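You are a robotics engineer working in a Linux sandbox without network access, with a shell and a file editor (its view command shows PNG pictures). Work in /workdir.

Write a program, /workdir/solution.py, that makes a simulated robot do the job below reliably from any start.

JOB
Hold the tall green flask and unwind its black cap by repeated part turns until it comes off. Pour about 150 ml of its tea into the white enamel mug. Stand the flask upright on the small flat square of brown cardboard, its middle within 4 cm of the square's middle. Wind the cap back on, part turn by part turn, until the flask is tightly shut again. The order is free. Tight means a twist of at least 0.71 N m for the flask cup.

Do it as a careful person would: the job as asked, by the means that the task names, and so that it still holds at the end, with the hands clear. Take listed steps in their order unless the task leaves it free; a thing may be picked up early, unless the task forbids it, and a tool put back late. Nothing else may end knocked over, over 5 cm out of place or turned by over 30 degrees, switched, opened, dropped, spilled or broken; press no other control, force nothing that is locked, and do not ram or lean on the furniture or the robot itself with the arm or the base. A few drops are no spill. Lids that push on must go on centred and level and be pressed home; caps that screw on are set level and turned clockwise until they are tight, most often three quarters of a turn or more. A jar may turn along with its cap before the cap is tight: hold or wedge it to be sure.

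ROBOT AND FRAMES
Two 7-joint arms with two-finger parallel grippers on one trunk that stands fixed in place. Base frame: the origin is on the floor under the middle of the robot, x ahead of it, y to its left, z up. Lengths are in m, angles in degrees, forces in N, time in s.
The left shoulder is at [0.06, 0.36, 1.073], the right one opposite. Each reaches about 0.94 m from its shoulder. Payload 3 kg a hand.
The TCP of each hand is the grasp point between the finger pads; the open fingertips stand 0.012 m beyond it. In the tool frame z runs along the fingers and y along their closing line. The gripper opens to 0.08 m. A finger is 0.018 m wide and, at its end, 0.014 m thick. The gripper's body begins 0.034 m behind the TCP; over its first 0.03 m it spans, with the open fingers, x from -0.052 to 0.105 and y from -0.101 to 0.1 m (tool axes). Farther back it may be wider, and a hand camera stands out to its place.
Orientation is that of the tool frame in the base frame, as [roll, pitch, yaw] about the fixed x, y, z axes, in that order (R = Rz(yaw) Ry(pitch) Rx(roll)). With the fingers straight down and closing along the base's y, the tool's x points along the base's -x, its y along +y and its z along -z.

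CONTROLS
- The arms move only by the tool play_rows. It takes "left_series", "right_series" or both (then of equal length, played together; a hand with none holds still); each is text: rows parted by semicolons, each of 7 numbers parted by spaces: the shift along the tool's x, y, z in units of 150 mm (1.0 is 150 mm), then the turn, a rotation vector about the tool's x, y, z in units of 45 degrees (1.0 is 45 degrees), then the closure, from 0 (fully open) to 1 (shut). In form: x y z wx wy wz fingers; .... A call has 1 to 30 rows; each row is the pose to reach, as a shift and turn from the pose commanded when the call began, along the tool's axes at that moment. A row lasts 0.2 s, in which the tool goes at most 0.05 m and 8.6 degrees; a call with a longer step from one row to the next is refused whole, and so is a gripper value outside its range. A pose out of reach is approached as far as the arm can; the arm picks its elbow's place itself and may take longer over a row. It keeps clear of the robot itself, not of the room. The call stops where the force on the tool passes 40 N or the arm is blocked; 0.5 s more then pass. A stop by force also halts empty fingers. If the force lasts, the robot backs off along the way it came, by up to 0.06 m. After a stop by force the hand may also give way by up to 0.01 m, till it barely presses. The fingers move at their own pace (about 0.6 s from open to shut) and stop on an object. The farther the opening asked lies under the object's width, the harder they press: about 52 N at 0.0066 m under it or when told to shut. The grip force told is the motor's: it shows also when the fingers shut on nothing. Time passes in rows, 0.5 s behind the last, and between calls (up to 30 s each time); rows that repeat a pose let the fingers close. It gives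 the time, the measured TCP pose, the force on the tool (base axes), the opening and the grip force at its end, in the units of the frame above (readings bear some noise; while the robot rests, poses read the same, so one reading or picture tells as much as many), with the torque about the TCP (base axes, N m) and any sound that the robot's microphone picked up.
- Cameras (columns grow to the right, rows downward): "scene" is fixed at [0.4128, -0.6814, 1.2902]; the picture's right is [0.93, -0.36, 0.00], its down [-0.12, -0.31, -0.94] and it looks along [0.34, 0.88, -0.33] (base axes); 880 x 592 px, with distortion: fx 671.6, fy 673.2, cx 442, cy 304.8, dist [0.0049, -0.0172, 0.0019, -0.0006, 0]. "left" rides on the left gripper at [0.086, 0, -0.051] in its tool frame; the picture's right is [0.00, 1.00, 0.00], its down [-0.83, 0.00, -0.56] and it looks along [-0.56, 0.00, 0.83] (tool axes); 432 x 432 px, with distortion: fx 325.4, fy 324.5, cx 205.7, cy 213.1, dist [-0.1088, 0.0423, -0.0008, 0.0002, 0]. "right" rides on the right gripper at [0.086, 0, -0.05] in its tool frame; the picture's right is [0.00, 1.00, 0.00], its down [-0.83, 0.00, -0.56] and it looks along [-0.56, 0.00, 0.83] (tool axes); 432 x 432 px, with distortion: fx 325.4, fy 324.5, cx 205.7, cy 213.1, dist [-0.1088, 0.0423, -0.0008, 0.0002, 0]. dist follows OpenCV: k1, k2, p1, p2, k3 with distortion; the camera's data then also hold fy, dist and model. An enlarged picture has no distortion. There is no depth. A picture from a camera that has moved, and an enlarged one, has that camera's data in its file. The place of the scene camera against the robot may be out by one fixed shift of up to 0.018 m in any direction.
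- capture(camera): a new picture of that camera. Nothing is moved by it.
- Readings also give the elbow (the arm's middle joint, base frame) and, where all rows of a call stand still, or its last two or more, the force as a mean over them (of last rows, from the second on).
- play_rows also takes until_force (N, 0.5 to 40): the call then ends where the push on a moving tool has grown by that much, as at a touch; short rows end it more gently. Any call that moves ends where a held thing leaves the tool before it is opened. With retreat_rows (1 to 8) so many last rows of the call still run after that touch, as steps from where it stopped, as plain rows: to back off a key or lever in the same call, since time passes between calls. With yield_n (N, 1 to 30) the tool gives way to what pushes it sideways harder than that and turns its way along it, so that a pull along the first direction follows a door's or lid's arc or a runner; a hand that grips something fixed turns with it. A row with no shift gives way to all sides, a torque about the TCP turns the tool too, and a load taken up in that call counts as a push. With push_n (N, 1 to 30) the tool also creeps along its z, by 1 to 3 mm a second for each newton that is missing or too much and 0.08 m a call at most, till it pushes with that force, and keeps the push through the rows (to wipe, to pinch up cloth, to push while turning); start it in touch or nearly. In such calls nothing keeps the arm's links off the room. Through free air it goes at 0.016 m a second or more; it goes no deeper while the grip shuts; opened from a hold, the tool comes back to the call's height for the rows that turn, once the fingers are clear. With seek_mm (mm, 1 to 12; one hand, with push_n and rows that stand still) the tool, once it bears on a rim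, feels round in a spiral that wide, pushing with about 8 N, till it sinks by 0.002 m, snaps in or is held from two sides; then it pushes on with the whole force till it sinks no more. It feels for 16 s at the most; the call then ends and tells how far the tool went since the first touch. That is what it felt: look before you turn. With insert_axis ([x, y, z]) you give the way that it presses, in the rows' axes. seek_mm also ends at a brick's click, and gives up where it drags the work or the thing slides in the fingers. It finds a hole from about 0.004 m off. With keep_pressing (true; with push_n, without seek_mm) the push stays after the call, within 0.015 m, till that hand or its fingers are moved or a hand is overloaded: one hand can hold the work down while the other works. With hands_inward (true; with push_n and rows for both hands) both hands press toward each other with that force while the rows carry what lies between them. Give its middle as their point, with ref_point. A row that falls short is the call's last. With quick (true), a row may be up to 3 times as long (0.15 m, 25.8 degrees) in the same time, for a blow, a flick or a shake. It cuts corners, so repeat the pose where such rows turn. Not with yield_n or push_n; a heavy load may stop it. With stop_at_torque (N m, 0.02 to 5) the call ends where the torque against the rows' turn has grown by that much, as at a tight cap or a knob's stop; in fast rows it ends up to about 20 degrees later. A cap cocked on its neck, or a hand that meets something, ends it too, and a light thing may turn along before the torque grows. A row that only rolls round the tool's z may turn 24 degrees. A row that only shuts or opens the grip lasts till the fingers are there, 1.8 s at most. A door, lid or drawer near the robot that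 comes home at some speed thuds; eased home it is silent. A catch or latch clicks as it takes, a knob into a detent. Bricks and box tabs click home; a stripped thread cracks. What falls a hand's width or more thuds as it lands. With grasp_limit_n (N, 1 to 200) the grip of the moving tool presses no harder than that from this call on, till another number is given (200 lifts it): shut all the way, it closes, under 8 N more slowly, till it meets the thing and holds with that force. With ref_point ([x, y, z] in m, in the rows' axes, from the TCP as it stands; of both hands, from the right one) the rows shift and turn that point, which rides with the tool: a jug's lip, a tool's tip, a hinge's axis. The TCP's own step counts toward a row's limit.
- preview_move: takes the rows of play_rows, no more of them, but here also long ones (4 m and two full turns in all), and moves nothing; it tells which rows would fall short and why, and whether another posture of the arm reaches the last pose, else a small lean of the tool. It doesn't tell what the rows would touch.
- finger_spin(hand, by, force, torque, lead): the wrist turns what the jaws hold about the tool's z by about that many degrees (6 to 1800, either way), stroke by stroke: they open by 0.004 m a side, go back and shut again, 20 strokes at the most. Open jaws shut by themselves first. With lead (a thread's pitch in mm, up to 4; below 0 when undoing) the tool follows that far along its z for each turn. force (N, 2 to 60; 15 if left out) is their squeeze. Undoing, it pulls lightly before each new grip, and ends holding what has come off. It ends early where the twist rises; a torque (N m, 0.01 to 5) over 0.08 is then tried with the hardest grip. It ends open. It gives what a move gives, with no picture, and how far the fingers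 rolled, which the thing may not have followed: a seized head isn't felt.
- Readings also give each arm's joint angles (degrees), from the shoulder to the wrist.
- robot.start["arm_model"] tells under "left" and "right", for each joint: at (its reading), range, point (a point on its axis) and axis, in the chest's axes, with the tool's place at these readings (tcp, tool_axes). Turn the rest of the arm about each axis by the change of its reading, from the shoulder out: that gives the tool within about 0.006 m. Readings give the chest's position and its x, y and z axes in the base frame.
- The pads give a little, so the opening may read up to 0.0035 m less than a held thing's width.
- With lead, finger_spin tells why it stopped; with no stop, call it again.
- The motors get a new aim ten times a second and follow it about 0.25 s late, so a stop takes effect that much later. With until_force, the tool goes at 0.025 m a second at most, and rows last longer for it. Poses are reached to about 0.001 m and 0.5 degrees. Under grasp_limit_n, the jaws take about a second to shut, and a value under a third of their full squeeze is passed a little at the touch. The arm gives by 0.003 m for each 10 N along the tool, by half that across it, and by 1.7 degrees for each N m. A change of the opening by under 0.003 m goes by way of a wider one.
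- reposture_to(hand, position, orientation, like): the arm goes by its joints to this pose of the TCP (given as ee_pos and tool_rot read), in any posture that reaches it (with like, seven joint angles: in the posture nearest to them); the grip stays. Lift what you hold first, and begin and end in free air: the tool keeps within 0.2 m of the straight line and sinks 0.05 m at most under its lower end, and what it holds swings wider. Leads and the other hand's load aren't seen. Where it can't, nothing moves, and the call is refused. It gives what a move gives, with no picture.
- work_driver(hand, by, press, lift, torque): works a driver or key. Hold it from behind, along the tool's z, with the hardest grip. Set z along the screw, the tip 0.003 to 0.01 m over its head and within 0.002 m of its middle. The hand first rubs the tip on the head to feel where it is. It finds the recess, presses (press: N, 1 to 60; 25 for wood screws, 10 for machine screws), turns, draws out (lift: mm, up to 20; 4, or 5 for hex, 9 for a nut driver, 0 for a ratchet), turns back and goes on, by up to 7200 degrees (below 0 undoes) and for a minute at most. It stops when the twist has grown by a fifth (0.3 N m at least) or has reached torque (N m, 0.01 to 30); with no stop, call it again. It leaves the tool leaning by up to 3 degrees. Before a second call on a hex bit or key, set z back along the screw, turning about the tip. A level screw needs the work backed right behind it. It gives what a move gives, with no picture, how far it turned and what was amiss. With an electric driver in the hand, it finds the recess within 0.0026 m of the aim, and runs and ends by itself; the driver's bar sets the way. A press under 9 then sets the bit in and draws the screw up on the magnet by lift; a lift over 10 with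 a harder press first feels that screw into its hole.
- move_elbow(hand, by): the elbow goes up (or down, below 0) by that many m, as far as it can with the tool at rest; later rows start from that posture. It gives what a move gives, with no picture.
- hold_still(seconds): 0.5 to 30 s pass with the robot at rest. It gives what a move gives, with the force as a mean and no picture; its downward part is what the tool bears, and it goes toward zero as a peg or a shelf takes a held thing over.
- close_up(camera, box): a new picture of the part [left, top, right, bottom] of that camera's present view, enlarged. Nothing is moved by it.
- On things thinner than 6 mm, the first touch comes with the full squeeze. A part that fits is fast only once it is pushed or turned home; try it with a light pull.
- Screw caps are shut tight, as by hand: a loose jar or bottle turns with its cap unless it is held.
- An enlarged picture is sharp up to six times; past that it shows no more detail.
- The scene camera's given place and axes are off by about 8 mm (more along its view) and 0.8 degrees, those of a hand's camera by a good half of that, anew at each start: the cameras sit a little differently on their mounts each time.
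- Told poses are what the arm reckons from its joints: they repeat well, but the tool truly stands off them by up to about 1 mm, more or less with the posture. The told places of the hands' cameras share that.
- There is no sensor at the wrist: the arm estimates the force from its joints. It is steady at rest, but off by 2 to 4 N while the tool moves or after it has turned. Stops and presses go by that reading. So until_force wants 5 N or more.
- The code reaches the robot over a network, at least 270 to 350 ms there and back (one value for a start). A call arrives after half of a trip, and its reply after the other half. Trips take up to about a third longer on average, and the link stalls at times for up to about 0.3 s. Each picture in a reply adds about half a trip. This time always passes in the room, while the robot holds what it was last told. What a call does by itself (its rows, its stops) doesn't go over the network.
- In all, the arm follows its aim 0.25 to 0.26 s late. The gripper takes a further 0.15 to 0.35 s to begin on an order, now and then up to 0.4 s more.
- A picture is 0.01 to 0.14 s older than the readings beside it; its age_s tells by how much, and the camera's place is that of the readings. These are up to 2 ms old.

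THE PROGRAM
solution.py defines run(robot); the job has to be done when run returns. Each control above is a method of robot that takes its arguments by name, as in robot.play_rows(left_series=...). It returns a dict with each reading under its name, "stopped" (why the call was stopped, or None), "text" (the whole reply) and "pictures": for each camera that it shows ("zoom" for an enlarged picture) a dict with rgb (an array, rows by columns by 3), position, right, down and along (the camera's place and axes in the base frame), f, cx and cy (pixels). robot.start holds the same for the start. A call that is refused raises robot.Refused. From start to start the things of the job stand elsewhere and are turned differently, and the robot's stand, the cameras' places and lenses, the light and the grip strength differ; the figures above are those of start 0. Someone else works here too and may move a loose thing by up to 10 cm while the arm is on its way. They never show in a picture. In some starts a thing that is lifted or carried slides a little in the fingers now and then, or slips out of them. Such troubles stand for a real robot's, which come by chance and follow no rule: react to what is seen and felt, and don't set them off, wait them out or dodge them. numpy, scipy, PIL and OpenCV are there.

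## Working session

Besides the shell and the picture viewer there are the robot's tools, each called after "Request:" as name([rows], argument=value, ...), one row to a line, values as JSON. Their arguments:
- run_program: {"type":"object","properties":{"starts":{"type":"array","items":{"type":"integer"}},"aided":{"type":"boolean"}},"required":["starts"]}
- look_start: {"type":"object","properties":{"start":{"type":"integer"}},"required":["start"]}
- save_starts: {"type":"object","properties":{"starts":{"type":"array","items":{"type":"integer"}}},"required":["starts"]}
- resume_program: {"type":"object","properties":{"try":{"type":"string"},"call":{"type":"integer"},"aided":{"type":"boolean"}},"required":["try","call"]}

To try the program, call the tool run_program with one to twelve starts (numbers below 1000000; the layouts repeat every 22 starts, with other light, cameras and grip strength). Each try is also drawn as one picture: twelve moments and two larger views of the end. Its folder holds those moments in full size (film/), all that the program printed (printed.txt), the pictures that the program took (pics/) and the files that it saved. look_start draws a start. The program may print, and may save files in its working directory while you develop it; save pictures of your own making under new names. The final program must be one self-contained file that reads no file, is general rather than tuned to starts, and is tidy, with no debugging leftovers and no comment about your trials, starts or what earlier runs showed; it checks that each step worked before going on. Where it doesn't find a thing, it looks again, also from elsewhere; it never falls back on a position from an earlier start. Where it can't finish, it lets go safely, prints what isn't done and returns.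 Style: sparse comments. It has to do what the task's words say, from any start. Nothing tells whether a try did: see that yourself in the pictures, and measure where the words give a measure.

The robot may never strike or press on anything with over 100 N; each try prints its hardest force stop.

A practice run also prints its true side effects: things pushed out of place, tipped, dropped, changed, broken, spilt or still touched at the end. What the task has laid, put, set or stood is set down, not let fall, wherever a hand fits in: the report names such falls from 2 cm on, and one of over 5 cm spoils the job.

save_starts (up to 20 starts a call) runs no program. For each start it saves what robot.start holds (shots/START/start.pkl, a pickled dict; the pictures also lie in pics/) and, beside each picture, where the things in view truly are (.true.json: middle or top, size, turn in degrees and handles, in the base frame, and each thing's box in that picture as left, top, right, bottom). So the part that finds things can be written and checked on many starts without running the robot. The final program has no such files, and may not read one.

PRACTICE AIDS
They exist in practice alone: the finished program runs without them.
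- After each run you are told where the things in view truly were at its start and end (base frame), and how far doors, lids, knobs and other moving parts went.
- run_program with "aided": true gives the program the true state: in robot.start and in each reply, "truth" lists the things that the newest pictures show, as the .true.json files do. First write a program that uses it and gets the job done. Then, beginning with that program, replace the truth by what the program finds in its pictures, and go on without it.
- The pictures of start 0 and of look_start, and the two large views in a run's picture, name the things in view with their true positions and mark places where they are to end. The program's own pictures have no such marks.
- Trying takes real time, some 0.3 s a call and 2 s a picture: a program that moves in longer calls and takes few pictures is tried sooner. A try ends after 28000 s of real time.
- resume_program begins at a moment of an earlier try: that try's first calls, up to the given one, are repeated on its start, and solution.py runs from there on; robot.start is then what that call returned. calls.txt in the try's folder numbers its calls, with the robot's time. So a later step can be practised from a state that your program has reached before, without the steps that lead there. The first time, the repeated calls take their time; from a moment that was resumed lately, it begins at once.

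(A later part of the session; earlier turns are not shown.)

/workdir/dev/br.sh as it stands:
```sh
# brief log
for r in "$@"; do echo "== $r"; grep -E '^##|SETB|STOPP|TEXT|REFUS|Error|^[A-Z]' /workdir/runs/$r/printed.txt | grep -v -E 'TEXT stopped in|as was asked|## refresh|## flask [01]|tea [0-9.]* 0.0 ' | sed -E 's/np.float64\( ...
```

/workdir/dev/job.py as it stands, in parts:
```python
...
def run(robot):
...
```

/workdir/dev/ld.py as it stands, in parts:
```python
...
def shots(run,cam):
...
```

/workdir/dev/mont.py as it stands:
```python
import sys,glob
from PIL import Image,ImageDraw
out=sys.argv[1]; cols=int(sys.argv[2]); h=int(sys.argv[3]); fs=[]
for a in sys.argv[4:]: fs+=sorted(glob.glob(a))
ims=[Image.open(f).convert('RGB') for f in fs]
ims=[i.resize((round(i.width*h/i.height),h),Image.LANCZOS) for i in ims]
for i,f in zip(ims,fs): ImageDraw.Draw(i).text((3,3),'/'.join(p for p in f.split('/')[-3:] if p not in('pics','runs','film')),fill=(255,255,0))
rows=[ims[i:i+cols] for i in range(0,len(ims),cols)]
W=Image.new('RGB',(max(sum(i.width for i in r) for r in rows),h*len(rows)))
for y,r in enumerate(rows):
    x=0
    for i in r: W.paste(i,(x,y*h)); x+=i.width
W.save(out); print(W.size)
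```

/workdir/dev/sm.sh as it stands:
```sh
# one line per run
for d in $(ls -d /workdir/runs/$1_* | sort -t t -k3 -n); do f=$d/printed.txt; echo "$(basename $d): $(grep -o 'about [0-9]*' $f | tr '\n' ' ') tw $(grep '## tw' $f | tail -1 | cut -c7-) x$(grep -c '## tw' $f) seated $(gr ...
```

Request:
run_program(starts=[4018,6003,6004,6005,6006,6007,6008,6009,6010,6011,6012,6013], aided=true)

```text
start 4018: the program ran to its end; ended at 217 s after 144 calls; force stops 0; side effects: none; picture: runs/043_start4018/film.png
truly, at the start (base frame, m): vacuum flask middle [0.777, -0.134, 0.926], turned 77.0 degrees; enamel mug middle [0.763, -0.235, 0.841], turned 0.0 degrees; cardboard scrap middle [0.628, -0.139, 0.802], turned -139.0 degrees; flask cup middle [0.777, -0.134, 1.032], turned 76.0 degrees; grey tongue panel middle [0.649, -0.34, 0.801], its own corners [[0.72, -0.366, 0.801], [0.72, -0.314, 0.801], [0.591, -0.306, 0.801], [0.591, -0.374, 0.801]], 100% lying open; grey tongue panel middle [0.65, -0.435, 0.801], its own corners [[0.722, -0.454, 0.801], [0.717, -0.402, 0.801], [0.588, -0.408, 0.801], [0.595, -0.475, 0.801]], 100% lying open
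truly, at the end (base frame, m): vacuum flask middle [0.624, -0.141, 0.93], turned 82.0 degrees; enamel mug middle [0.763, -0.235, 0.841], turned 0.0 degrees; cardboard scrap middle [0.631, -0.139, 0.802], turned -140.0 degrees; flask cup middle [0.624, -0.141, 1.036], turned 130.0 degrees; grey tongue panel middle [0.649, -0.34, 0.801], its own corners [[0.72, -0.366, 0.801], [0.72, -0.314, 0.801], [0.591, -0.306, 0.801], [0.591, -0.374, 0.801]], 100% lying open; lot card middle [0.81, -0.3, 0.8], turned -90.0 degrees; kitchen scale tare button middle [0.624, 0.225, 0.819], slid to -0.0 (shut 0.0, open 0.002); open plastic bag middle [0.727, 0.067, 0.824]; kitchen scale middle [0.71, 0.28, 0.809], turned -90.0 degrees; rubber stamp middle [0.93, -0.345, 0.839], turned -90.0 degrees; middle top drawer middle [0.734, -0.06, 0.664], slid to 0.0 (shut 0.0, open 0.33); right top drawer middle [0.735, -0.48, 0.664], slid to 0.0 (shut 0.0, open 0.33)
truly, parts that move: middle top drawer slides from 0 (shut) to 330 (open) mm: 0 at the start, 0 to 0 on the way, 0 at the end; right top drawer slides from 0 (shut) to 330 (open) mm: 0 at the start, 0 to 0 on the way, 0 at the end; kitchen scale tare button slides from 0 (shut) to 2 (open) mm: -0 at the start, -0 to -0 on the way, -0 at the end

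start 6003: the program ran to its end; ended at 245 s after 158 calls; force stops 0; side effects: none; picture: runs/043_start6003/film.png
truly, at the start (base frame, m): vacuum flask middle [0.608, -0.135, 0.926], turned -72.0 degrees; enamel mug middle [0.763, -0.135, 0.841], turned 0.0 degrees; cardboard scrap middle [0.695, 0.013, 0.802], turned -166.0 degrees; flask cup middle [0.608, -0.135, 1.032], turned -72.0 degrees
truly, at the end (base frame, m): vacuum flask middle [0.693, 0.018, 0.93], turned -65.0 degrees; enamel mug middle [0.763, -0.135, 0.841], turned 0.0 degrees; cardboard scrap middle [0.696, 0.01, 0.802], turned -165.0 degrees; flask cup middle [0.693, 0.018, 1.036], turned -18.0 degrees; grey tongue panel middle [0.649, -0.24, 0.801], its own corners [[0.72, -0.266, 0.801], [0.72, -0.214, 0.801], [0.591, -0.206, 0.801], [0.591, -0.274, 0.801]], 100% lying open; lot card middle [0.81, -0.2, 0.8], turned -90.0 degrees; grey tongue panel middle [0.65, -0.335, 0.801], its own corners [[0.722, -0.354, 0.801], [0.717, -0.302, 0.801], [0.588, -0.308, 0.801], [0.595, -0.375, 0.801]], 100% lying open; open plastic bag middle [0.727, 0.167, 0.824]; kitchen scale tare button middle [0.624, 0.325, 0.819], slid to -0.0 (shut 0.0, open 0.002); grey tongue panel middle [0.65, -0.43, 0.801], its own corners [[0.724, -0.441, 0.801], [0.713, -0.39, 0.801], [0.585, -0.41, 0.801], [0.599, -0.475, 0.801]], 100% lying open; rubber stamp middle [0.93, -0.245, 0.839], turned -90.0 degrees; kitchen scale middle [0.71, 0.38, 0.809], turned -90.0 degrees; ink pad middle [0.91, -0.36, 0.808], turned 0.0 degrees; clipboard middle [1.02, -0.04, 0.809], turned 0.0 degrees
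truly, parts that move: right top drawer slides from 0 (shut) to 330 (open) mm: 0 at the start, 0 to 0 on the way, 0 at the end; middle top drawer slides from 0 (shut) to 330 (open) mm: 0 at the start, 0 to 0 on the way, 0 at the end; kitchen scale tare button slides from 0 (shut) to 2 (open) mm: -0 at the start, -0 to -0 on the way, -0 at the end

start 6004: the program ran to its end; ended at 212 s after 133 calls; force stops 0; side effects: none; picture: runs/043_start6004/film.png
truly, at the start (base frame, m): vacuum flask middle [0.573, -0.466, 0.926], turned -151.0 degrees; enamel mug middle [0.515, -0.564, 0.841], turned -45.0 degrees; cardboard scrap middle [0.45, -0.412, 0.802], turned 144.0 degrees; flask cup middle [0.573, -0.466, 1.032], turned -151.0 degrees
truly, at the end (base frame, m): vacuum flask middle [0.448, -0.411, 0.93], turned -126.0 degrees; enamel mug middle [0.515, -0.564, 0.841], turned -45.0 degrees; cardboard scrap middle [0.451, -0.416, 0.802], turned 144.0 degrees; flask cup middle [0.448, -0.411, 1.036], turned -77.0 degrees; grey tongue panel middle [0.36, -0.558, 0.801], its own corners [[0.392, -0.626, 0.801], [0.429, -0.59, 0.801], [0.342, -0.493, 0.801], [0.295, -0.54, 0.801]], 100% lying open; grey tongue panel middle [0.293, -0.625, 0.801], its own corners [[0.331, -0.69, 0.801], [0.364, -0.65, 0.801], [0.268, -0.562, 0.801], [0.226, -0.615, 0.801]], 100% lying open; lot card middle [0.502, -0.643, 0.8], turned -135.0 degrees; grey tongue panel middle [0.226, -0.693, 0.801], its own corners [[0.271, -0.753, 0.801], [0.299, -0.709, 0.801], [0.195, -0.633, 0.801], [0.158, -0.689, 0.801]], 100% lying open; rubber stamp middle [0.555, -0.76, 0.839], turned -135.0 degrees; ink pad middle [0.459, -0.827, 0.808], turned -45.0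 degrees; right top drawer middle [0.322, -0.718, 0.664], slid to 0.0 (shut 0.0, open 0.33); middle top drawer middle [0.618, -0.42, 0.664], slid to 0.0 (shut 0.0, open 0.33); open plastic bag middle [0.703, -0.325, 0.824]
truly, parts that move: middle top drawer slides from 0 (shut) to 330 (open) mm: 0 at the start, 0 to 0 on the way, 0 at the end; kitchen scale tare button slides from 0 (shut) to 2 (open) mm: -0 at the start, -0 to -0 on the way, -0 at the end; right top drawer slides from 0 (shut) to 330 (open) mm: 0 at the start, 0 to 0 on the way, 0 at the end

start 6005: the program ran to its end; ended at 193 s after 123 calls; force stops 0; side effects: none; picture: runs/043_start6005/film.png
truly, at the start (base frame, m): vacuum flask middle [0.742, -0.028, 0.926], turned 179.0 degrees; enamel mug middle [0.813, -0.185, 0.841], turned 0.0 degrees; cardboard scrap middle [0.646, -0.115, 0.802], turned -9.0 degrees; flask cup middle [0.742, -0.028, 1.032], turned 179.0 degrees; kitchen scale tare button middle [0.674, 0.275, 0.819], slid to -0.0 (shut 0.0, open 0.002); open plastic bag middle [0.777, 0.117, 0.824]; kitchen scale middle [0.76, 0.33, 0.809], turned -90.0 degrees
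truly, at the end (base frame, m): vacuum flask middle [0.644, -0.109, 0.93], turned -175.0 degrees; enamel mug middle [0.813, -0.185, 0.841], turned 0.0 degrees; cardboard scrap middle [0.651, -0.116, 0.802], turned -8.0 degrees; flask cup middle [0.644, -0.109, 1.036], turned -135.0 degrees; grey tongue panel middle [0.699, -0.29, 0.801], its own corners [[0.77, -0.316, 0.801], [0.77, -0.264, 0.801], [0.641, -0.256, 0.801], [0.641, -0.324, 0.801]], 100% lying open; grey tongue panel middle [0.7, -0.385, 0.801], its own corners [[0.772, -0.404, 0.801], [0.767, -0.352, 0.801], [0.638, -0.358, 0.801], [0.645, -0.425, 0.801]], 100% lying open; lot card middle [0.86, -0.25, 0.8], turned -90.0 degrees; kitchen scale tare button middle [0.674, 0.275, 0.819], slid to -0.0 (shut 0.0, open 0.002); open plastic bag middle [0.777, 0.117, 0.824]; right top drawer middle [0.785, -0.43, 0.664], slid to 0.0 (shut 0.0, open 0.33); kitchen scale middle [0.76, 0.33, 0.809], turned -90.0 degrees
truly, parts that move: kitchen scale tare button slides from 0 (shut) to 2 (open) mm: -0 at the start, -0 to -0 on the way, -0 at the end; middle top drawer slides from 0 (shut) to 330 (open) mm: 0 at the start, 0 to 0 on the way, 0 at the end; right top drawer slides from 0 (shut) to 330 (open) mm: 0 at the start, 0 to 0 on the way, 0 at the end

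start 6006: the program ran to its end; ended at 274 s after 161 calls; force stops 0; side effects: none; picture: runs/043_start6006/film.png
truly, at the start (base frame, m): vacuum flask middle [0.843, 0.012, 0.926], turned -85.0 degrees; enamel mug middle [0.863, -0.085, 0.841], turned 0.0 degrees; cardboard scrap middle [0.708, -0.076, 0.802], turned -62.0 degrees
truly, at the end (base frame, m): vacuum flask middle [0.703, -0.078, 0.93], turned -83.0 degrees; enamel mug middle [0.863, -0.085, 0.841], turned 0.0 degrees; cardboard scrap middle [0.713, -0.078, 0.802], turned -62.0 degrees; flask cup middle [0.703, -0.078, 1.036], turned -35.0 degrees; grey tongue panel middle [0.749, -0.19, 0.801], its own corners [[0.82, -0.216, 0.801], [0.82, -0.164, 0.801], [0.691, -0.156, 0.801], [0.691, -0.224, 0.801]], 100% lying open; grey tongue panel middle [0.75, -0.285, 0.801], its own corners [[0.822, -0.304, 0.801], [0.817, -0.252, 0.801], [0.688, -0.258, 0.801], [0.695, -0.325, 0.801]], 100% lying open; grey tongue panel middle [0.75, -0.38, 0.801], its own corners [[0.824, -0.391, 0.801], [0.813, -0.34, 0.801], [0.685, -0.36, 0.801], [0.699, -0.425, 0.801]], 100% lying open; lot card middle [0.91, -0.15, 0.8], turned -90.0 degrees; open plastic bag middle [0.827, 0.217, 0.824]; right top drawer middle [0.835, -0.33, 0.664], slid to 0.0 (shut 0.0, open 0.33); kitchen scale tare button middle [0.724, 0.375, 0.819], slid to -0.0 (shut 0.0, open 0.002); rubber stamp middle [1.03, -0.195, 0.839], turned -90.0 degrees; ink pad middle [1.01, -0.31, 0.808], turned 0.0 degrees
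truly, parts that move: middle top drawer slides from 0 (shut) to 330 (open) mm: 0 at the start, 0 to 0 on the way, 0 at the end; right top drawer slides from 0 (shut) to 330 (open) mm: 0 at the start, 0 to 0 on the way, 0 at the end; kitchen scale tare button slides from 0 (shut) to 2 (open) mm: -0 at the start, -0 to -0 on the way, -0 at the end

start 6007: the program ran to its end; ended at 205 s after 135 calls; force stops 0; side effects: none; picture: runs/043_start6007/film.png
truly, at the start (base frame, m): vacuum flask middle [0.633, -0.114, 0.926], turned 175.0 degrees; enamel mug middle [0.813, -0.135, 0.841], turned 0.0 degrees; cardboard scrap middle [0.858, -0.018, 0.802], turned 8.0 degrees; flask cup middle [0.633, -0.114, 1.032], turned 175.0 degrees
truly, at the end (base frame, m): vacuum flask middle [0.855, -0.016, 0.93], turned 174.0 degrees; enamel mug middle [0.813, -0.135, 0.841], turned 0.0 degrees; cardboard scrap middle [0.858, -0.018, 0.802], turned 8.0 degrees; flask cup middle [0.855, -0.016, 1.036], turned -140.0 degrees; lot card middle [0.86, -0.2, 0.8], turned -90.0 degrees; grey tongue panel middle [0.699, -0.24, 0.801], its own corners [[0.77, -0.266, 0.801], [0.77, -0.214, 0.801], [0.641, -0.206, 0.801], [0.641, -0.274, 0.801]], 100% lying open; grey tongue panel middle [0.7, -0.335, 0.801], its own corners [[0.772, -0.354, 0.801], [0.767, -0.302, 0.801], [0.638, -0.308, 0.801], [0.645, -0.375, 0.801]], 100% lying open; rubber stamp middle [0.98, -0.245, 0.839], turned -90.0 degrees; open plastic bag middle [0.777, 0.167, 0.824]; grey tongue panel middle [0.7, -0.43, 0.801], its own corners [[0.774, -0.441, 0.801], [0.763, -0.39, 0.801], [0.635, -0.41, 0.801], [0.649, -0.475, 0.801]], 100% lying open; ink pad middle [0.96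, -0.36, 0.808], turned 0.0 degrees; kitchen scale middle [0.76, 0.38, 0.809], turned -90.0 degrees; middle top drawer middle [0.784, 0.04, 0.664], slid to 0.0 (shut 0.0, open 0.33); clipboard middle [1.07, -0.04, 0.809], turned 0.0 degrees; right top drawer middle [0.785, -0.38, 0.664], slid to 0.0 (shut 0.0, open 0.33); marker pen middle [1.0, 0.2, 0.809], turned 80.0 degrees
truly, parts that move: right top drawer slides from 0 (shut) to 330 (open) mm: 0 at the start, 0 to 0 on the way, 0 at the end; middle top drawer slides from 0 (shut) to 330 (open) mm: 0 at the start, 0 to 0 on the way, 0 at the end; kitchen scale tare button slides from 0 (shut) to 2 (open) mm: -0 at the start, -0 to -0 on the way, -0 at the end

start 6008: the program ran to its end; ended at 225 s after 140 calls; force stops 0; side effects: none; picture: runs/043_start6008/film.png
truly, at the start (base frame, m): vacuum flask middle [0.837, -0.026, 0.926], turned -177.0 degrees; enamel mug middle [0.813, -0.135, 0.841], turned 0.0 degrees; cardboard scrap middle [0.665, -0.103, 0.802], turned 130.0 degrees; flask cup middle [0.837, -0.026, 1.032], turned -177.0 degrees; open plastic bag middle [0.777, 0.167, 0.824]; kitchen scale tare button middle [0.674, 0.325, 0.819], slid to -0.0 (shut 0.0, open 0.002)
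truly, at the end (base frame, m): vacuum flask middle [0.668, -0.108, 0.93], turned 175.0 degrees; enamel mug middle [0.813, -0.135, 0.841], turned 0.0 degrees; cardboard scrap middle [0.668, -0.104, 0.802], turned 130.0 degrees; flask cup middle [0.668, -0.108, 1.036], turned -148.0 degrees; grey tongue panel middle [0.699, -0.24, 0.801], its own corners [[0.77, -0.266, 0.801], [0.77, -0.214, 0.801], [0.641, -0.206, 0.801], [0.641, -0.274, 0.801]], 100% lying open; grey tongue panel middle [0.7, -0.335, 0.801], its own corners [[0.772, -0.354, 0.801], [0.767, -0.302, 0.801], [0.638, -0.308, 0.801], [0.645, -0.375, 0.801]], 100% lying open; lot card middle [0.86, -0.2, 0.8], turned -90.0 degrees; kitchen scale tare button middle [0.674, 0.325, 0.819], slid to -0.0 (shut 0.0, open 0.002); open plastic bag middle [0.777, 0.167, 0.824]; right top drawer middle [0.785, -0.38, 0.664], slid to 0.0 (shut 0.0, open 0.33); rubber stamp middle [0.98, -0.245, 0.839], turned -90.0 degrees; ink pad middle [0.96, -0.36, 0.808], turned 0.0 degrees
truly, parts that move: kitchen scale tare button slides from 0 (shut) to 2 (open) mm: -0 at the start, -0 to -0 on the way, -0 at the end; middle top drawer slides from 0 (shut) to 330 (open) mm: 0 at the start, 0 to 0 on the way, 0 at the end; right top drawer slides from 0 (shut) to 330 (open) mm: 0 at the start, 0 to 0 on the way, 0 at the end

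start 6009: the program ran to its end; ended at 288 s after 204 calls; force stops 0; side effects: none; picture: runs/043_start6009/film.png
truly, at the start (base frame, m): vacuum flask middle [0.854, 0.015, 0.926], turned -96.0 degrees; enamel mug middle [0.863, -0.135, 0.841], turned 0.0 degrees; cardboard scrap middle [0.695, -0.079, 0.802], turned 151.0 degrees; flask cup middle [0.854, 0.015, 1.032], turned -96.0 degrees; grey tongue panel middle [0.749, -0.24, 0.801], its own corners [[0.82, -0.266, 0.801], [0.82, -0.214, 0.801], [0.691, -0.206, 0.801], [0.691, -0.274, 0.801]], 100% lying open; grey tongue panel middle [0.75, -0.335, 0.801], its own corners [[0.822, -0.354, 0.801], [0.817, -0.302, 0.801], [0.688, -0.308, 0.801], [0.695, -0.375, 0.801]], 100% lying open; kitchen scale tare button middle [0.724, 0.325, 0.819], slid to -0.0 (shut 0.0, open 0.002); grey tongue panel middle [0.75, -0.43, 0.801], its own corners [[0.824, -0.441, 0.801], [0.813, -0.39, 0.801], [0.685, -0.41, 0.801], [0.699, -0.475, 0.801]], 100% lying open; open plastic bag middle [0.827, 0.167, 0.824]
truly, at the end (base frame, m): vacuum flask middle [0.685, -0.09, 0.93], turned -130.0 degrees; enamel mug middle [0.863, -0.135, 0.841], turned 0.0 degrees; cardboard scrap middle [0.685, -0.078, 0.802], turned 151.0 degrees; flask cup middle [0.685, -0.09, 1.036], turned -130.0 degrees; grey tongue panel middle [0.749, -0.24, 0.801], its own corners [[0.82, -0.266, 0.801], [0.82, -0.214, 0.801], [0.691, -0.206, 0.801], [0.691, -0.274, 0.801]], 100% lying open; grey tongue panel middle [0.75, -0.335, 0.801], its own corners [[0.822, -0.354, 0.801], [0.817, -0.302, 0.801], [0.688, -0.308, 0.801], [0.695, -0.375, 0.801]], 100% lying open; grey tongue panel middle [0.75, -0.43, 0.801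], its own corners [[0.824, -0.441, 0.801], [0.813, -0.39, 0.801], [0.685, -0.41, 0.801], [0.699, -0.475, 0.801]], 100% lying open; lot card middle [0.91, -0.2, 0.8], turned -90.0 degrees; kitchen scale tare button middle [0.724, 0.325, 0.819], slid to -0.0 (shut 0.0, open 0.002); open plastic bag middle [0.827, 0.167, 0.824]; right top drawer middle [0.835, -0.38, 0.664], slid to 0.0 (shut 0.0, open 0.33)
truly, parts that move: kitchen scale tare button slides from 0 (shut) to 2 (open) mm: -0 at the start, -0 to -0 on the way, -0 at the end; middle top drawer slides from 0 (shut) to 330 (open) mm: 0 at the start, 0 to 0 on the way, 0 at the end; right top drawer slides from 0 (shut) to 330 (open) mm: 0 at the start, 0 to 0 on the way, 0 at the end

start 6010: the program ran to its end; ended at 213 s after 134 calls; force stops 0; side effects: none; picture: runs/043_start6010/film.png
truly, at the start (base frame, m): vacuum flask middle [0.775, -0.006, 0.926], turned -35.0 degrees; enamel mug middle [0.763, -0.135, 0.841], turned 0.0 degrees; cardboard scrap middle [0.596, -0.115, 0.802], turned 151.0 degrees; flask cup middle [0.775, -0.006, 1.032], turned -36.0 degrees
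truly, at the end (base frame, m): vacuum flask middle [0.594, -0.114, 0.93], turned -42.0 degrees; enamel mug middle [0.763, -0.135, 0.841], turned 0.0 degrees; cardboard scrap middle [0.599, -0.113, 0.802], turned 151.0 degrees; flask cup middle [0.594, -0.114, 1.036], turned 6.0 degrees; grey tongue panel middle [0.649, -0.24, 0.801], its own corners [[0.72, -0.266, 0.801], [0.72, -0.214, 0.801], [0.591, -0.206, 0.801], [0.591, -0.274, 0.801]], 100% lying open; grey tongue panel middle [0.65, -0.335, 0.801], its own corners [[0.722, -0.354, 0.801], [0.717, -0.302, 0.801], [0.588, -0.308, 0.801], [0.595, -0.375, 0.801]], 100% lying open; grey tongue panel middle [0.65, -0.43, 0.801], its own corners [[0.724, -0.441, 0.801], [0.713, -0.39, 0.801], [0.585, -0.41, 0.801], [0.599, -0.475, 0.801]], 100% lying open; lot card middle [0.81, -0.2, 0.8], turned -90.0 degrees; kitchen scale tare button middle [0.624, 0.325, 0.819], slid to -0.0 (shut 0.0, open 0.002); right top drawer middle [0.735, -0.38, 0.664], slid to 0.0 (shut 0.0, open 0.33); open plastic bag middle [0.727, 0.167, 0.824]; rubber stamp middle [0.93, -0.245, 0.839], turned -90.0 degrees
truly, parts that move: middle top drawer slides from 0 (shut) to 330 (open) mm: 0 at the start, 0 to 0 on the way, 0 at the end; right top drawer slides from 0 (shut) to 330 (open) mm: 0 at the start, 0 to 0 on the way, 0 at the end; kitchen scale tare button slides from 0 (shut) to 2 (open) mm: -0 at the start, -0 to -0 on the way, -0 at the end

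start 6011: the program ran to its end; ended at 193 s after 127 calls; force stops 0; side effects: none; picture: runs/043_start6011/film.png
truly, at the start (base frame, m): vacuum flask middle [0.749, -0.032, 0.926], turned -79.0 degrees; enamel mug middle [0.763, -0.185, 0.841], turned 0.0 degrees; cardboard scrap middle [0.624, -0.145, 0.802], turned 42.0 degrees; flask cup middle [0.749, -0.032, 1.032], turned -80.0 degrees; open plastic bag middle [0.727, 0.117, 0.824]; kitchen scale tare button middle [0.624, 0.275, 0.819], slid to -0.0 (shut 0.0, open 0.002)
truly, at the end (base frame, m): vacuum flask middle [0.622, -0.142, 0.93], turned -72.0 degrees; enamel mug middle [0.763, -0.185, 0.841], turned 0.0 degrees; cardboard scrap middle [0.629, -0.148, 0.802], turned 42.0 degrees; flask cup middle [0.622, -0.142, 1.036], turned -36.0 degrees; grey tongue panel middle [0.649, -0.29, 0.801], its own corners [[0.72, -0.316, 0.801], [0.72, -0.264, 0.801], [0.591, -0.256, 0.801], [0.591, -0.324, 0.801]], 100% lying open; grey tongue panel middle [0.65, -0.385, 0.801], its own corners [[0.722, -0.404, 0.801], [0.717, -0.352, 0.801], [0.588, -0.358, 0.801], [0.595, -0.425, 0.801]], 100% lying open; lot card middle [0.81, -0.25, 0.8], turned -90.0 degrees; kitchen scale tare button middle [0.624, 0.275, 0.819], slid to -0.0 (shut 0.0, open 0.002); open plastic bag middle [0.727, 0.117, 0.824]; right top drawer middle [0.735, -0.43, 0.664], slid to 0.0 (shut 0.0, open 0.33); rubber stamp middle [0.93, -0.295, 0.839], turned -90.0 degrees; kitchen scale middle [0.71, 0.33, 0.809], turned -90.0 degrees; ink pad middle [0.91, -0.41, 0.808], turned 0.0 degrees
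truly, parts that move: kitchen scale tare button slides from 0 (shut) to 2 (open) mm: -0 at the start, -0 to -0 on the way, -0 at the end; middle top drawer slides from 0 (shut) to 330 (open) mm: 0 at the start, 0 to 0 on the way, 0 at the end; right top drawer slides from 0 (shut) to 330 (open) mm: 0 at the start, 0 to 0 on the way, 0 at the end

start 6012: the program ran to its end; ended at 216 s after 132 calls; force stops 0; side effects: none; picture: runs/043_start6012/film.png
truly, at the start (base frame, m): vacuum flask middle [0.9, -0.005, 0.926], turned 133.0 degrees; enamel mug middle [0.863, -0.135, 0.841], turned 0.0 degrees; cardboard scrap middle [0.771, -0.019, 0.802], turned 145.0 degrees; grey tongue panel middle [0.75, -0.335, 0.801], its own corners [[0.822, -0.354, 0.801], [0.817, -0.302, 0.801], [0.688, -0.308, 0.801], [0.695, -0.375, 0.801]], 100% lying open; grey tongue panel middle [0.749, -0.24, 0.801], its own corners [[0.82, -0.266, 0.801], [0.82, -0.214, 0.801], [0.691, -0.206, 0.801], [0.691, -0.274, 0.801]], 100% lying open
truly, at the end (base frame, m): vacuum flask middle [0.771, -0.029, 0.93], turned 126.0 degrees; enamel mug middle [0.863, -0.135, 0.841], turned 0.0 degrees; cardboard scrap middle [0.774, -0.02, 0.802], turned 145.0 degrees; flask cup middle [0.771, -0.029, 1.036], turned 172.0 degrees; grey tongue panel middle [0.749, -0.24, 0.801], its own corners [[0.82, -0.266, 0.801], [0.82, -0.214, 0.801], [0.691, -0.206, 0.801], [0.691, -0.274, 0.801]], 100% lying open; grey tongue panel middle [0.75, -0.335, 0.801], its own corners [[0.822, -0.354, 0.801], [0.817, -0.302, 0.801], [0.688, -0.308, 0.801], [0.695, -0.375, 0.801]], 100% lying open; lot card middle [0.91, -0.2, 0.8], turned -90.0 degrees; grey tongue panel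 middle [0.75, -0.43, 0.801], its own corners [[0.824, -0.441, 0.801], [0.813, -0.39, 0.801], [0.685, -0.41, 0.801], [0.699, -0.475, 0.801]], 100% lying open; kitchen scale tare button middle [0.724, 0.325, 0.819], slid to -0.0 (shut 0.0, open 0.002); open plastic bag middle [0.827, 0.167, 0.824]; rubber stamp middle [1.03, -0.245, 0.839], turned -90.0 degrees; middle top drawer middle [0.834, 0.04, 0.664], slid to 0.0 (shut 0.0, open 0.33); kitchen scale middle [0.81, 0.38, 0.809], turned -90.0 degrees; right top drawer middle [0.835, -0.38, 0.664], slid to 0.0 (shut 0.0, open 0.33); ink pad middle [1.01, -0.36, 0.808], turned 0.0 degrees
truly, parts that move: middle top drawer slides from 0 (shut) to 330 (open) mm: 0 at the start, 0 to 0 on the way, 0 at the end; right top drawer slides from 0 (shut) to 330 (open) mm: 0 at the start, 0 to 0 on the way, 0 at the end; kitchen scale tare button slides from 0 (shut) to 2 (open) mm: -0 at the start, -0 to -0 on the way, -0 at the end

start 6013: the program ran to its end; ended at 197 s after 128 calls; force stops 0; side effects: none; picture: runs/043_start6013/film.png
truly, at the start (base frame, m): vacuum flask middle [0.735, -0.023, 0.926], turned 74.0 degrees; enamel mug middle [0.763, -0.135, 0.841], turned 0.0 degrees; cardboard scrap middle [0.612, -0.034, 0.802], turned 88.0 degrees; flask cup middle [0.735, -0.023, 1.032], turned 73.0 degrees; open plastic bag middle [0.727, 0.167, 0.824]; kitchen scale tare button middle [0.624, 0.325, 0.819], slid to -0.0 (shut 0.0, open 0.002)
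truly, at the end (base frame, m): vacuum flask middle [0.612, -0.032, 0.93], turned 78.0 degrees; enamel mug middle [0.763, -0.135, 0.841], turned 0.0 degrees; cardboard scrap middle [0.614, -0.034, 0.802], turned 88.0 degrees; flask cup middle [0.612, -0.032, 1.036], turned 124.0 degrees; grey tongue panel middle [0.649, -0.24, 0.801], its own corners [[0.72, -0.266, 0.801], [0.72, -0.214, 0.801], [0.591, -0.206, 0.801], [0.591, -0.274, 0.801]], 100% lying open; grey tongue panel middle [0.65, -0.335, 0.801], its own corners [[0.722, -0.354, 0.801], [0.717, -0.302, 0.801], [0.588, -0.308, 0.801], [0.595, -0.375, 0.801]], 100% lying open; lot card middle [0.81, -0.2, 0.8], turned -90.0 degrees; grey tongue panel middle [0.65, -0.43, 0.801], its own corners [[0.724, -0.441, 0.801], [0.713, -0.39, 0.801], [0.585, -0.41, 0.801], [0.599, -0.475, 0.801]], 100% lying open; kitchen scale tare button middle [0.624, 0.325, 0.819], slid to -0.0 (shut 0.0, open 0.002); open plastic bag middle [0.727, 0.167, 0.824]; rubber stamp middle [0.93, -0.245, 0.839], turned -90.0 degrees; middle top drawer middle [0.734, 0.04, 0.664], slid to 0.0 (shut 0.0, open 0.33); right top drawer middle [0.735, -0.38, 0.664], slid to 0.0 (shut 0.0, open 0.33)
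truly, parts that move: kitchen scale tare button slides from 0 (shut) to 2 (open) mm: -0 at the start, -0 to -0 on the way, -0 at the end; middle top drawer slides from 0 (shut) to 330 (open) mm: 0 at the start, 0 to 0 on the way, 0 at the end; right top drawer slides from 0 (shut) to 330 (open) mm: 0 at the start, 0 to 0 on the way, 0 at the end
```

```bash
cd /workdir; sh dev/sm.sh 043; grep -h "## end" runs/043_*/printed.txt | sed 's/.*))//' | tr '\n' ';'; W=100 sh dev/br.sh 043_start6009 | sed 's/held \[[^]]*\] [0-9. ]*|//g' | cut -c1-600; grep "vacuum.*inhand" runs/043_start6009/printed.txt | sed 's/.*inhand//' | awk '{gsub(/[][]/,""); printf "%d,%d,%d\n",$1/3,$2/3,$3/3}' | uniq | tr '\n' ' '
```

```text
043_start4018: about 150  tw 1.19 x6 seated -0.0001  1 ## SETBACK uncap the flask slid in the fingers|
043_start6003: about 152  tw 1.23 x17 seated 0.0052  1 ## SETBACK tighten the cap is not tight|
043_start6004: about 157  tw 1.2 x6 seated 0.0501 -0.002  
043_start6005: about 154  tw 1.2 x2 seated -0.0007  
043_start6006: about 147  tw 1.16 x4 seated 0.0488 -0.0023  1 ## SETBACK uncap the flask slid in the fingers|1 ## SETBACK uncap the cap does not come clear of the neck|
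043_start6007: about 150  tw 1.21 x2 seated -0.0004  
043_start6008: about 147  tw 1.18 x4 seated -0.0  1 ## SETBACK uncap the flask slid in the fingers|
043_start6009:  tw  x0 seated  11 ## SETBACK uncap the flask slid in the fingers|1 Not done: the tea is not poured.|
043_start6010: about 145  tw 1.28 x11 seated -0.0018  
043_start6011: about 154  tw 1.16 x3 seated -0.0006  
043_start6012: about 154  tw 1.23 x10 seated -0.0004  
043_start6013: about 147  tw 1.18 x6 seated -0.0  
 None 0.1931 0.0129; None 0.172 0.0131; None 0.0576 0.0315; None 0.1516 0.0113; None 0.2447 0.0341; None 0.1831 0.0306; None 0.146 0.0126; None 0.296 0.0206; None 0.1736 0.0539; None 0.1843 0.0146; None 0.1825 0.0466; None 0.2593 0.0224;== 043_start6009
STEP survey None None None
STEP uncap [0.85 0.02 0.8 ] [ 0.844 -0.138 0.879] [ 0.69 -0.08 0.804]|flask 2 (([0.854 , 0.0182, 0.8 ]), ([-0., -0., 1.])) (([-0.2, -0.4]), 0.95)|flask 2 (([0.8536, 0.018 , 0.8 ]), ([ 0., -0., 1.])) (([-0.2, -0.4]), 0.97)|SETBACK uncap the flask slid in the fingers
STEP uncap [0.8536 0.018 0.8 ] [ 0.844 -0.138 0.879] [ 0.69 -0.08 0.804]|flask 2 (([0.8361, 0.0027, 0.8 ]), ([ 0., -0., 1.])) (([-0. , -0.3]), 0.95)|flask 2 (([0.8361, 0.0027, 0.8 ]), ([ 0., -0., 1.])) (([-0.1, -0.4]), 0.95)|SETBACK uncap the flask slid in the fingers
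STEP uncap [0.8361 0.0027 0.8 ] [ 0.844 -0.138 0.879] [ 0.69 -0.08 0.804]|flask 2 (([ 0.8134, -0.0126, 0.8 ]), ([ 0., -0., 1.])) (([-0. , -0.2]), 1.0)|SETBACK uncap the flask slid in the fingers
STEP uncap [ 0.8134 -0.0126 0.8 ] [ 0.844 -0.138 0.879] [ 0.69 -0.08 0.804]|SETBACK uncap the flask slid in the fingers
STEP uncap [ 0.8134 -0.0126 0.8 ] [ 0.844 -0.138 0.879] [ 0.69 -0.08 0.804]|SETBACK uncap the flask slid in the fingers
STEP uncap [ 0.8134 -0.0126 0.8 ] [ 0.844 -0.138 0.879] [ 0.69 -0.08 0.804]|flask 2 (([ 0.7589, -0.0307, 0.8 ]), ([ 0., -0., 1.])) (([ 0. , -0.2]), 1.0)|flask 2 (([ 0.7589, -0.0308, 0.8 ]), ([ 0., -0., 1.])) (([ 0.1, -0.2]), 1.0)|SETBACK uncap the flask slid in the fingers
STEP uncap [ 0.7589 -0.0308 0.8 ] [ 0.844 -0.138 0.879] [ 0.69 -0.08 0.804]|flask 2 (([ 0.7357, -0.0519, 0.8 ]), ([0.049 , 0.0841, 0.9953])) (([2.8, 4.8]), 1.0)|SETBACK uncap the flask slid in the fingers
STEP uncap [ 0.7357 -0.0519 0.8 ] [ 0.844 -0.138 0.879] [ 0.69 -0.08 0.804]|flask 2 (([ 0.7156, -0.0591, 0.8 ]), ([ 0., -0., 1.])) (([-0.1, -0.2]), 0.95)|flask 2 (([ 0.7142, -0.0591, 0.8 ]), ([ 0., -0., 1.])) (([-0.1, -0.2]), 0.95)|SETBACK uncap the flask slid in the fingers
STEP uncap [ 0.7142 -0.0591 0.8 ] [ 0.844 -0.138 0.879] [ 0.69 -0.08 0.804]|flask 2 (([ 0.7003, -0.0737, 0.8 ]), ([ 0., -0., 1.])) (([-0.1, -0.2]), 0.95)|SETBACK uncap the flask slid in the fingers
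STEP uncap [ 0.7003 -0.0737 0.8 ] [ 0.844 -0.138 0.879] [ 0.69 -0.08 0.804]|flask 2 (([ 0.6923, -0.0793, 0.8 ]), ([ 0., -0., 1.])) (([ 0. , -0.2]), 0.95)|flask 2 (([ 0.692 , -0.0787, 0.8 ]), ([ 0., -0., 1.])) (([-0. , -0.2]), 0.95)|SETBACK uncap the flask slid in the fingers
STEP uncap [ 0.692 -0.0787 0.8 ] [ 0.844 -0.138 0.879] [ 0.69 -0.08 0.804]|flask 2 (([ 0.6863, -0.0903, 0.8 ]), ([ 0., -0., 1.])) (([ 0. , -0.2]), 1.0)|flask 2 (([ 0.6854, -0.0894, 0.8 ]), ([ 0., -0., 1.])) (([ 0. , -0.2]), 0.97)|rest 0.0058|lean 4|SETBACK uncap the flask slid in the fingers
STEP stand [ 0.6854 -0.0894 0.8 ] [ 0.844 -0.138 0.879] [ 0.69 -0.08 0.804]|flask 2 (([ 0.6854, -0.0886, 0.8 ]), ([ 0., -0., 1.])) (([ 0. , -0.1]), 0.97)|end (([ 0.6857, -0.0855, 0.8 ]), ([0., 0., 1.])) None 0.296 0.0206|Not done: the tea is not poured.|
-6,0,1 -13,0,4 -13,0,5 -6,0,1 -7,0,1 -14,0,5 -14,0,6 -5,0,1 -12,0,5 -5,0,1 -11,0,4 -12,0,4 -5,0,1 
```

```bash
cd /workdir; grep -E "vacuum.*inhand|## held|SETBACK|mount" runs/043_start6009/printed.txt | awk '/inhand/{sub(/.*inhand/,"");t=$0;next}{print $0, t}' | sed 's/  */ /g;s/## //' | cut -c1-75 | uniq | head -60; cd dev; python3 - <<'E'
from ld import *
S=shots('043_start6009','right')
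print(len(S))
import subprocess
subprocess.run(['python3','mont.py','/workdir/pics/a.png','4','380']+[f'/workdir/runs/043_start6009/pics/{S[i][0]}.png' for i in (3,-4,-8,-9)])
E
```

```text
held [40.7 -0.8 14.3] 0.69 0.09 [-20.4 0.7 3.3]
held [40.3 -0.9 14.4] 0.6 0.08 [-20.4 0.7 3.3]
held [26.8 -1.6 17.7] 0.51 0.08 [-19.2 1.2 3.3]
held [41.1 -1.4 13.8] 0.58 0.07 [-19.3 0.8 4. ]
SETBACK uncap the flask slid in the fingers [-19.3 0.8 4. ]
held [39.5 -1.2 14.4] 0.63 0.09 [-19.3 0.8 4. ]
held [40.7 -1.8 13.8] 0.45 0.06 [-20.2 1.4 3.2]
held [41.4 -1.8 13.8] 0.58 0.06 [-20.2 1.4 3.2]
held [40.5 -1.1 14.8] 0.63 0.08 [-20.2 0.7 3.5]
held [44.9 -0.4 14.1] 0.39 0.02 [-20.7 2.1 4.1]
SETBACK uncap the flask slid in the fingers [-20.7 2.1 4.1]
held [45.2 -1.7 12.4] 0.41 0.05 [-20.7 2.1 4.1]
held [40.9 -0.1 14.6] 0.54 0.03 [-20.7 2.1 4.1]
held [47.7 -2.1 12.4] 0.27 0.02 [-19.9 0.3 3.6]
held [32. 1.5 14. ] 0.0 0.05 [-41.1 2.2 13.1]
SETBACK uncap the flask slid in the fingers [-40.3 1.8 13.3]
held [38. -1.5 12. ] 0.0 0.06 [-40.3 1.8 13.3]
held [38.1 -0.9 18. ] 0.28 0.04 [-40.3 1.6 16.2]
SETBACK uncap the flask slid in the fingers [-40.3 1.6 16.2]
held [44. -2.6 16.8] 0.3 0.02 [-40.3 1.6 16.2]
held [36.4 -1.4 18.9] 0.23 0.04 [-40.3 1.6 16.2]
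held [33.7 -1.3 16.4] 0.51 0.06 [-39.4 1.7 17.4]
SETBACK uncap the flask slid in the fingers [-39.4 1.7 17.4]
held [34.2 -1.1 16.6] 0.44 0.05 [-39.4 1.7 17.4]
held [39.6 -0.7 14.7] 0.51 0.03 [-20.3 0.2 4.2]
held [39. 0.5 15.3] 0.41 0.01 [-20.3 0.2 4.2]
held [40.1 -0.4 14.7] 0.44 0.02 [-21.1 0.5 4.6]
held [45.9 1.6 15.6] 0.24 0.11 [-43.9 0.7 17.2]
SETBACK uncap the flask slid in the fingers [-43.9 0.7 17.2]
held [29.4 -1.4 25.6] 0.85 0.32 [-43.9 0.7 17.2]
held [39.3 1.3 16.4] 0.51 0.04 [-17.1 0.5 3.5]
held [45. -0.8 13.9] 0.44 0.04 [-17.1 0.5 3.5]
held [30.4 -0.3 16.3] 0.79 0.26 [-37.6 1. 15.8]
SETBACK uncap the flask slid in the fingers [-37.6 1. 15.8]
held [30.2 -0.4 16.3] 0.82 0.25 [-37.6 1. 15.8]
held [45.8 -1.8 14. ] 0.59 0.04 [-16.4 0.7 3.8]
held [42.5 0.5 15.8] 0.43 0.06 [-16.4 0.7 3.8]
held [37.7 0.4 16.9] 0.44 0.06 [-16.6 0.6 3.8]
held [43. -0.2 15.7] 0.36 0.07 [-16.7 0.5 3.8]
SETBACK uncap the flask slid in the fingers [-16.7 0.5 3.8]
held [41.8 -0.3 16.5] 0.41 0.06 [-16.7 0.5 3.8]
held [41.6 -0.7 14.7] 0.42 0.06 [-17. 1.1 3.1]
held [45.1 -1.5 13.2] 0.48 0.05 [-17. 1.1 3.1]
held [31.6 -0.8 13. ] 0.77 0.13 [-35.7 1.4 12.9]
SETBACK uncap the flask slid in the fingers [-35.7 1.4 12.9]
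held [31.4 -0.9 13.2] 0.77 0.13 [-35.7 1.4 12.9]
held [45.2 -1.3 14.9] 0.55 0.03 [-17.2 0.7 5. ]
held [41.1 -1. 16. ] 0.47 0.07 [-17.2 0.7 5. ]
held [39.4 -0.8 17. ] 0.46 0.06 [-16.5 0.8 4.8]
held [24. -1.5 0. ] 0.0 0.06 [-16.5 1.2 4.6]
SETBACK uncap the flask slid in the fingers [-16.5 1.2 4.6]
held [45.6 -1.8 15.1] 0.52 0.05 [-16.5 1.2 4.6]
held [37.7 -0.6 15.6] 0.49 0.06 [-17.1 0.6 3.4]
held [39.9 -0. 15.6] 0.35 0.06 [-17.1 0.6 3.4]
held [44.7 -1.4 14.6] 0.45 0.07 [-16.6 0.3 4.4]
held [42.6 -1.5 15.3] 0.49 0.07 [-16.5 0.3 4.3]
SETBACK uncap the flask slid in the fingers [-16.5 0.3 4.3]
held [44.4 0.1 16.1] 0.53 0.02 [-16.5 0.3 4.3]
held [45.8 -1.2 13.8] 0.58 0.05 [-16.4 0.1 4.1]
(1520, 380)
83
```

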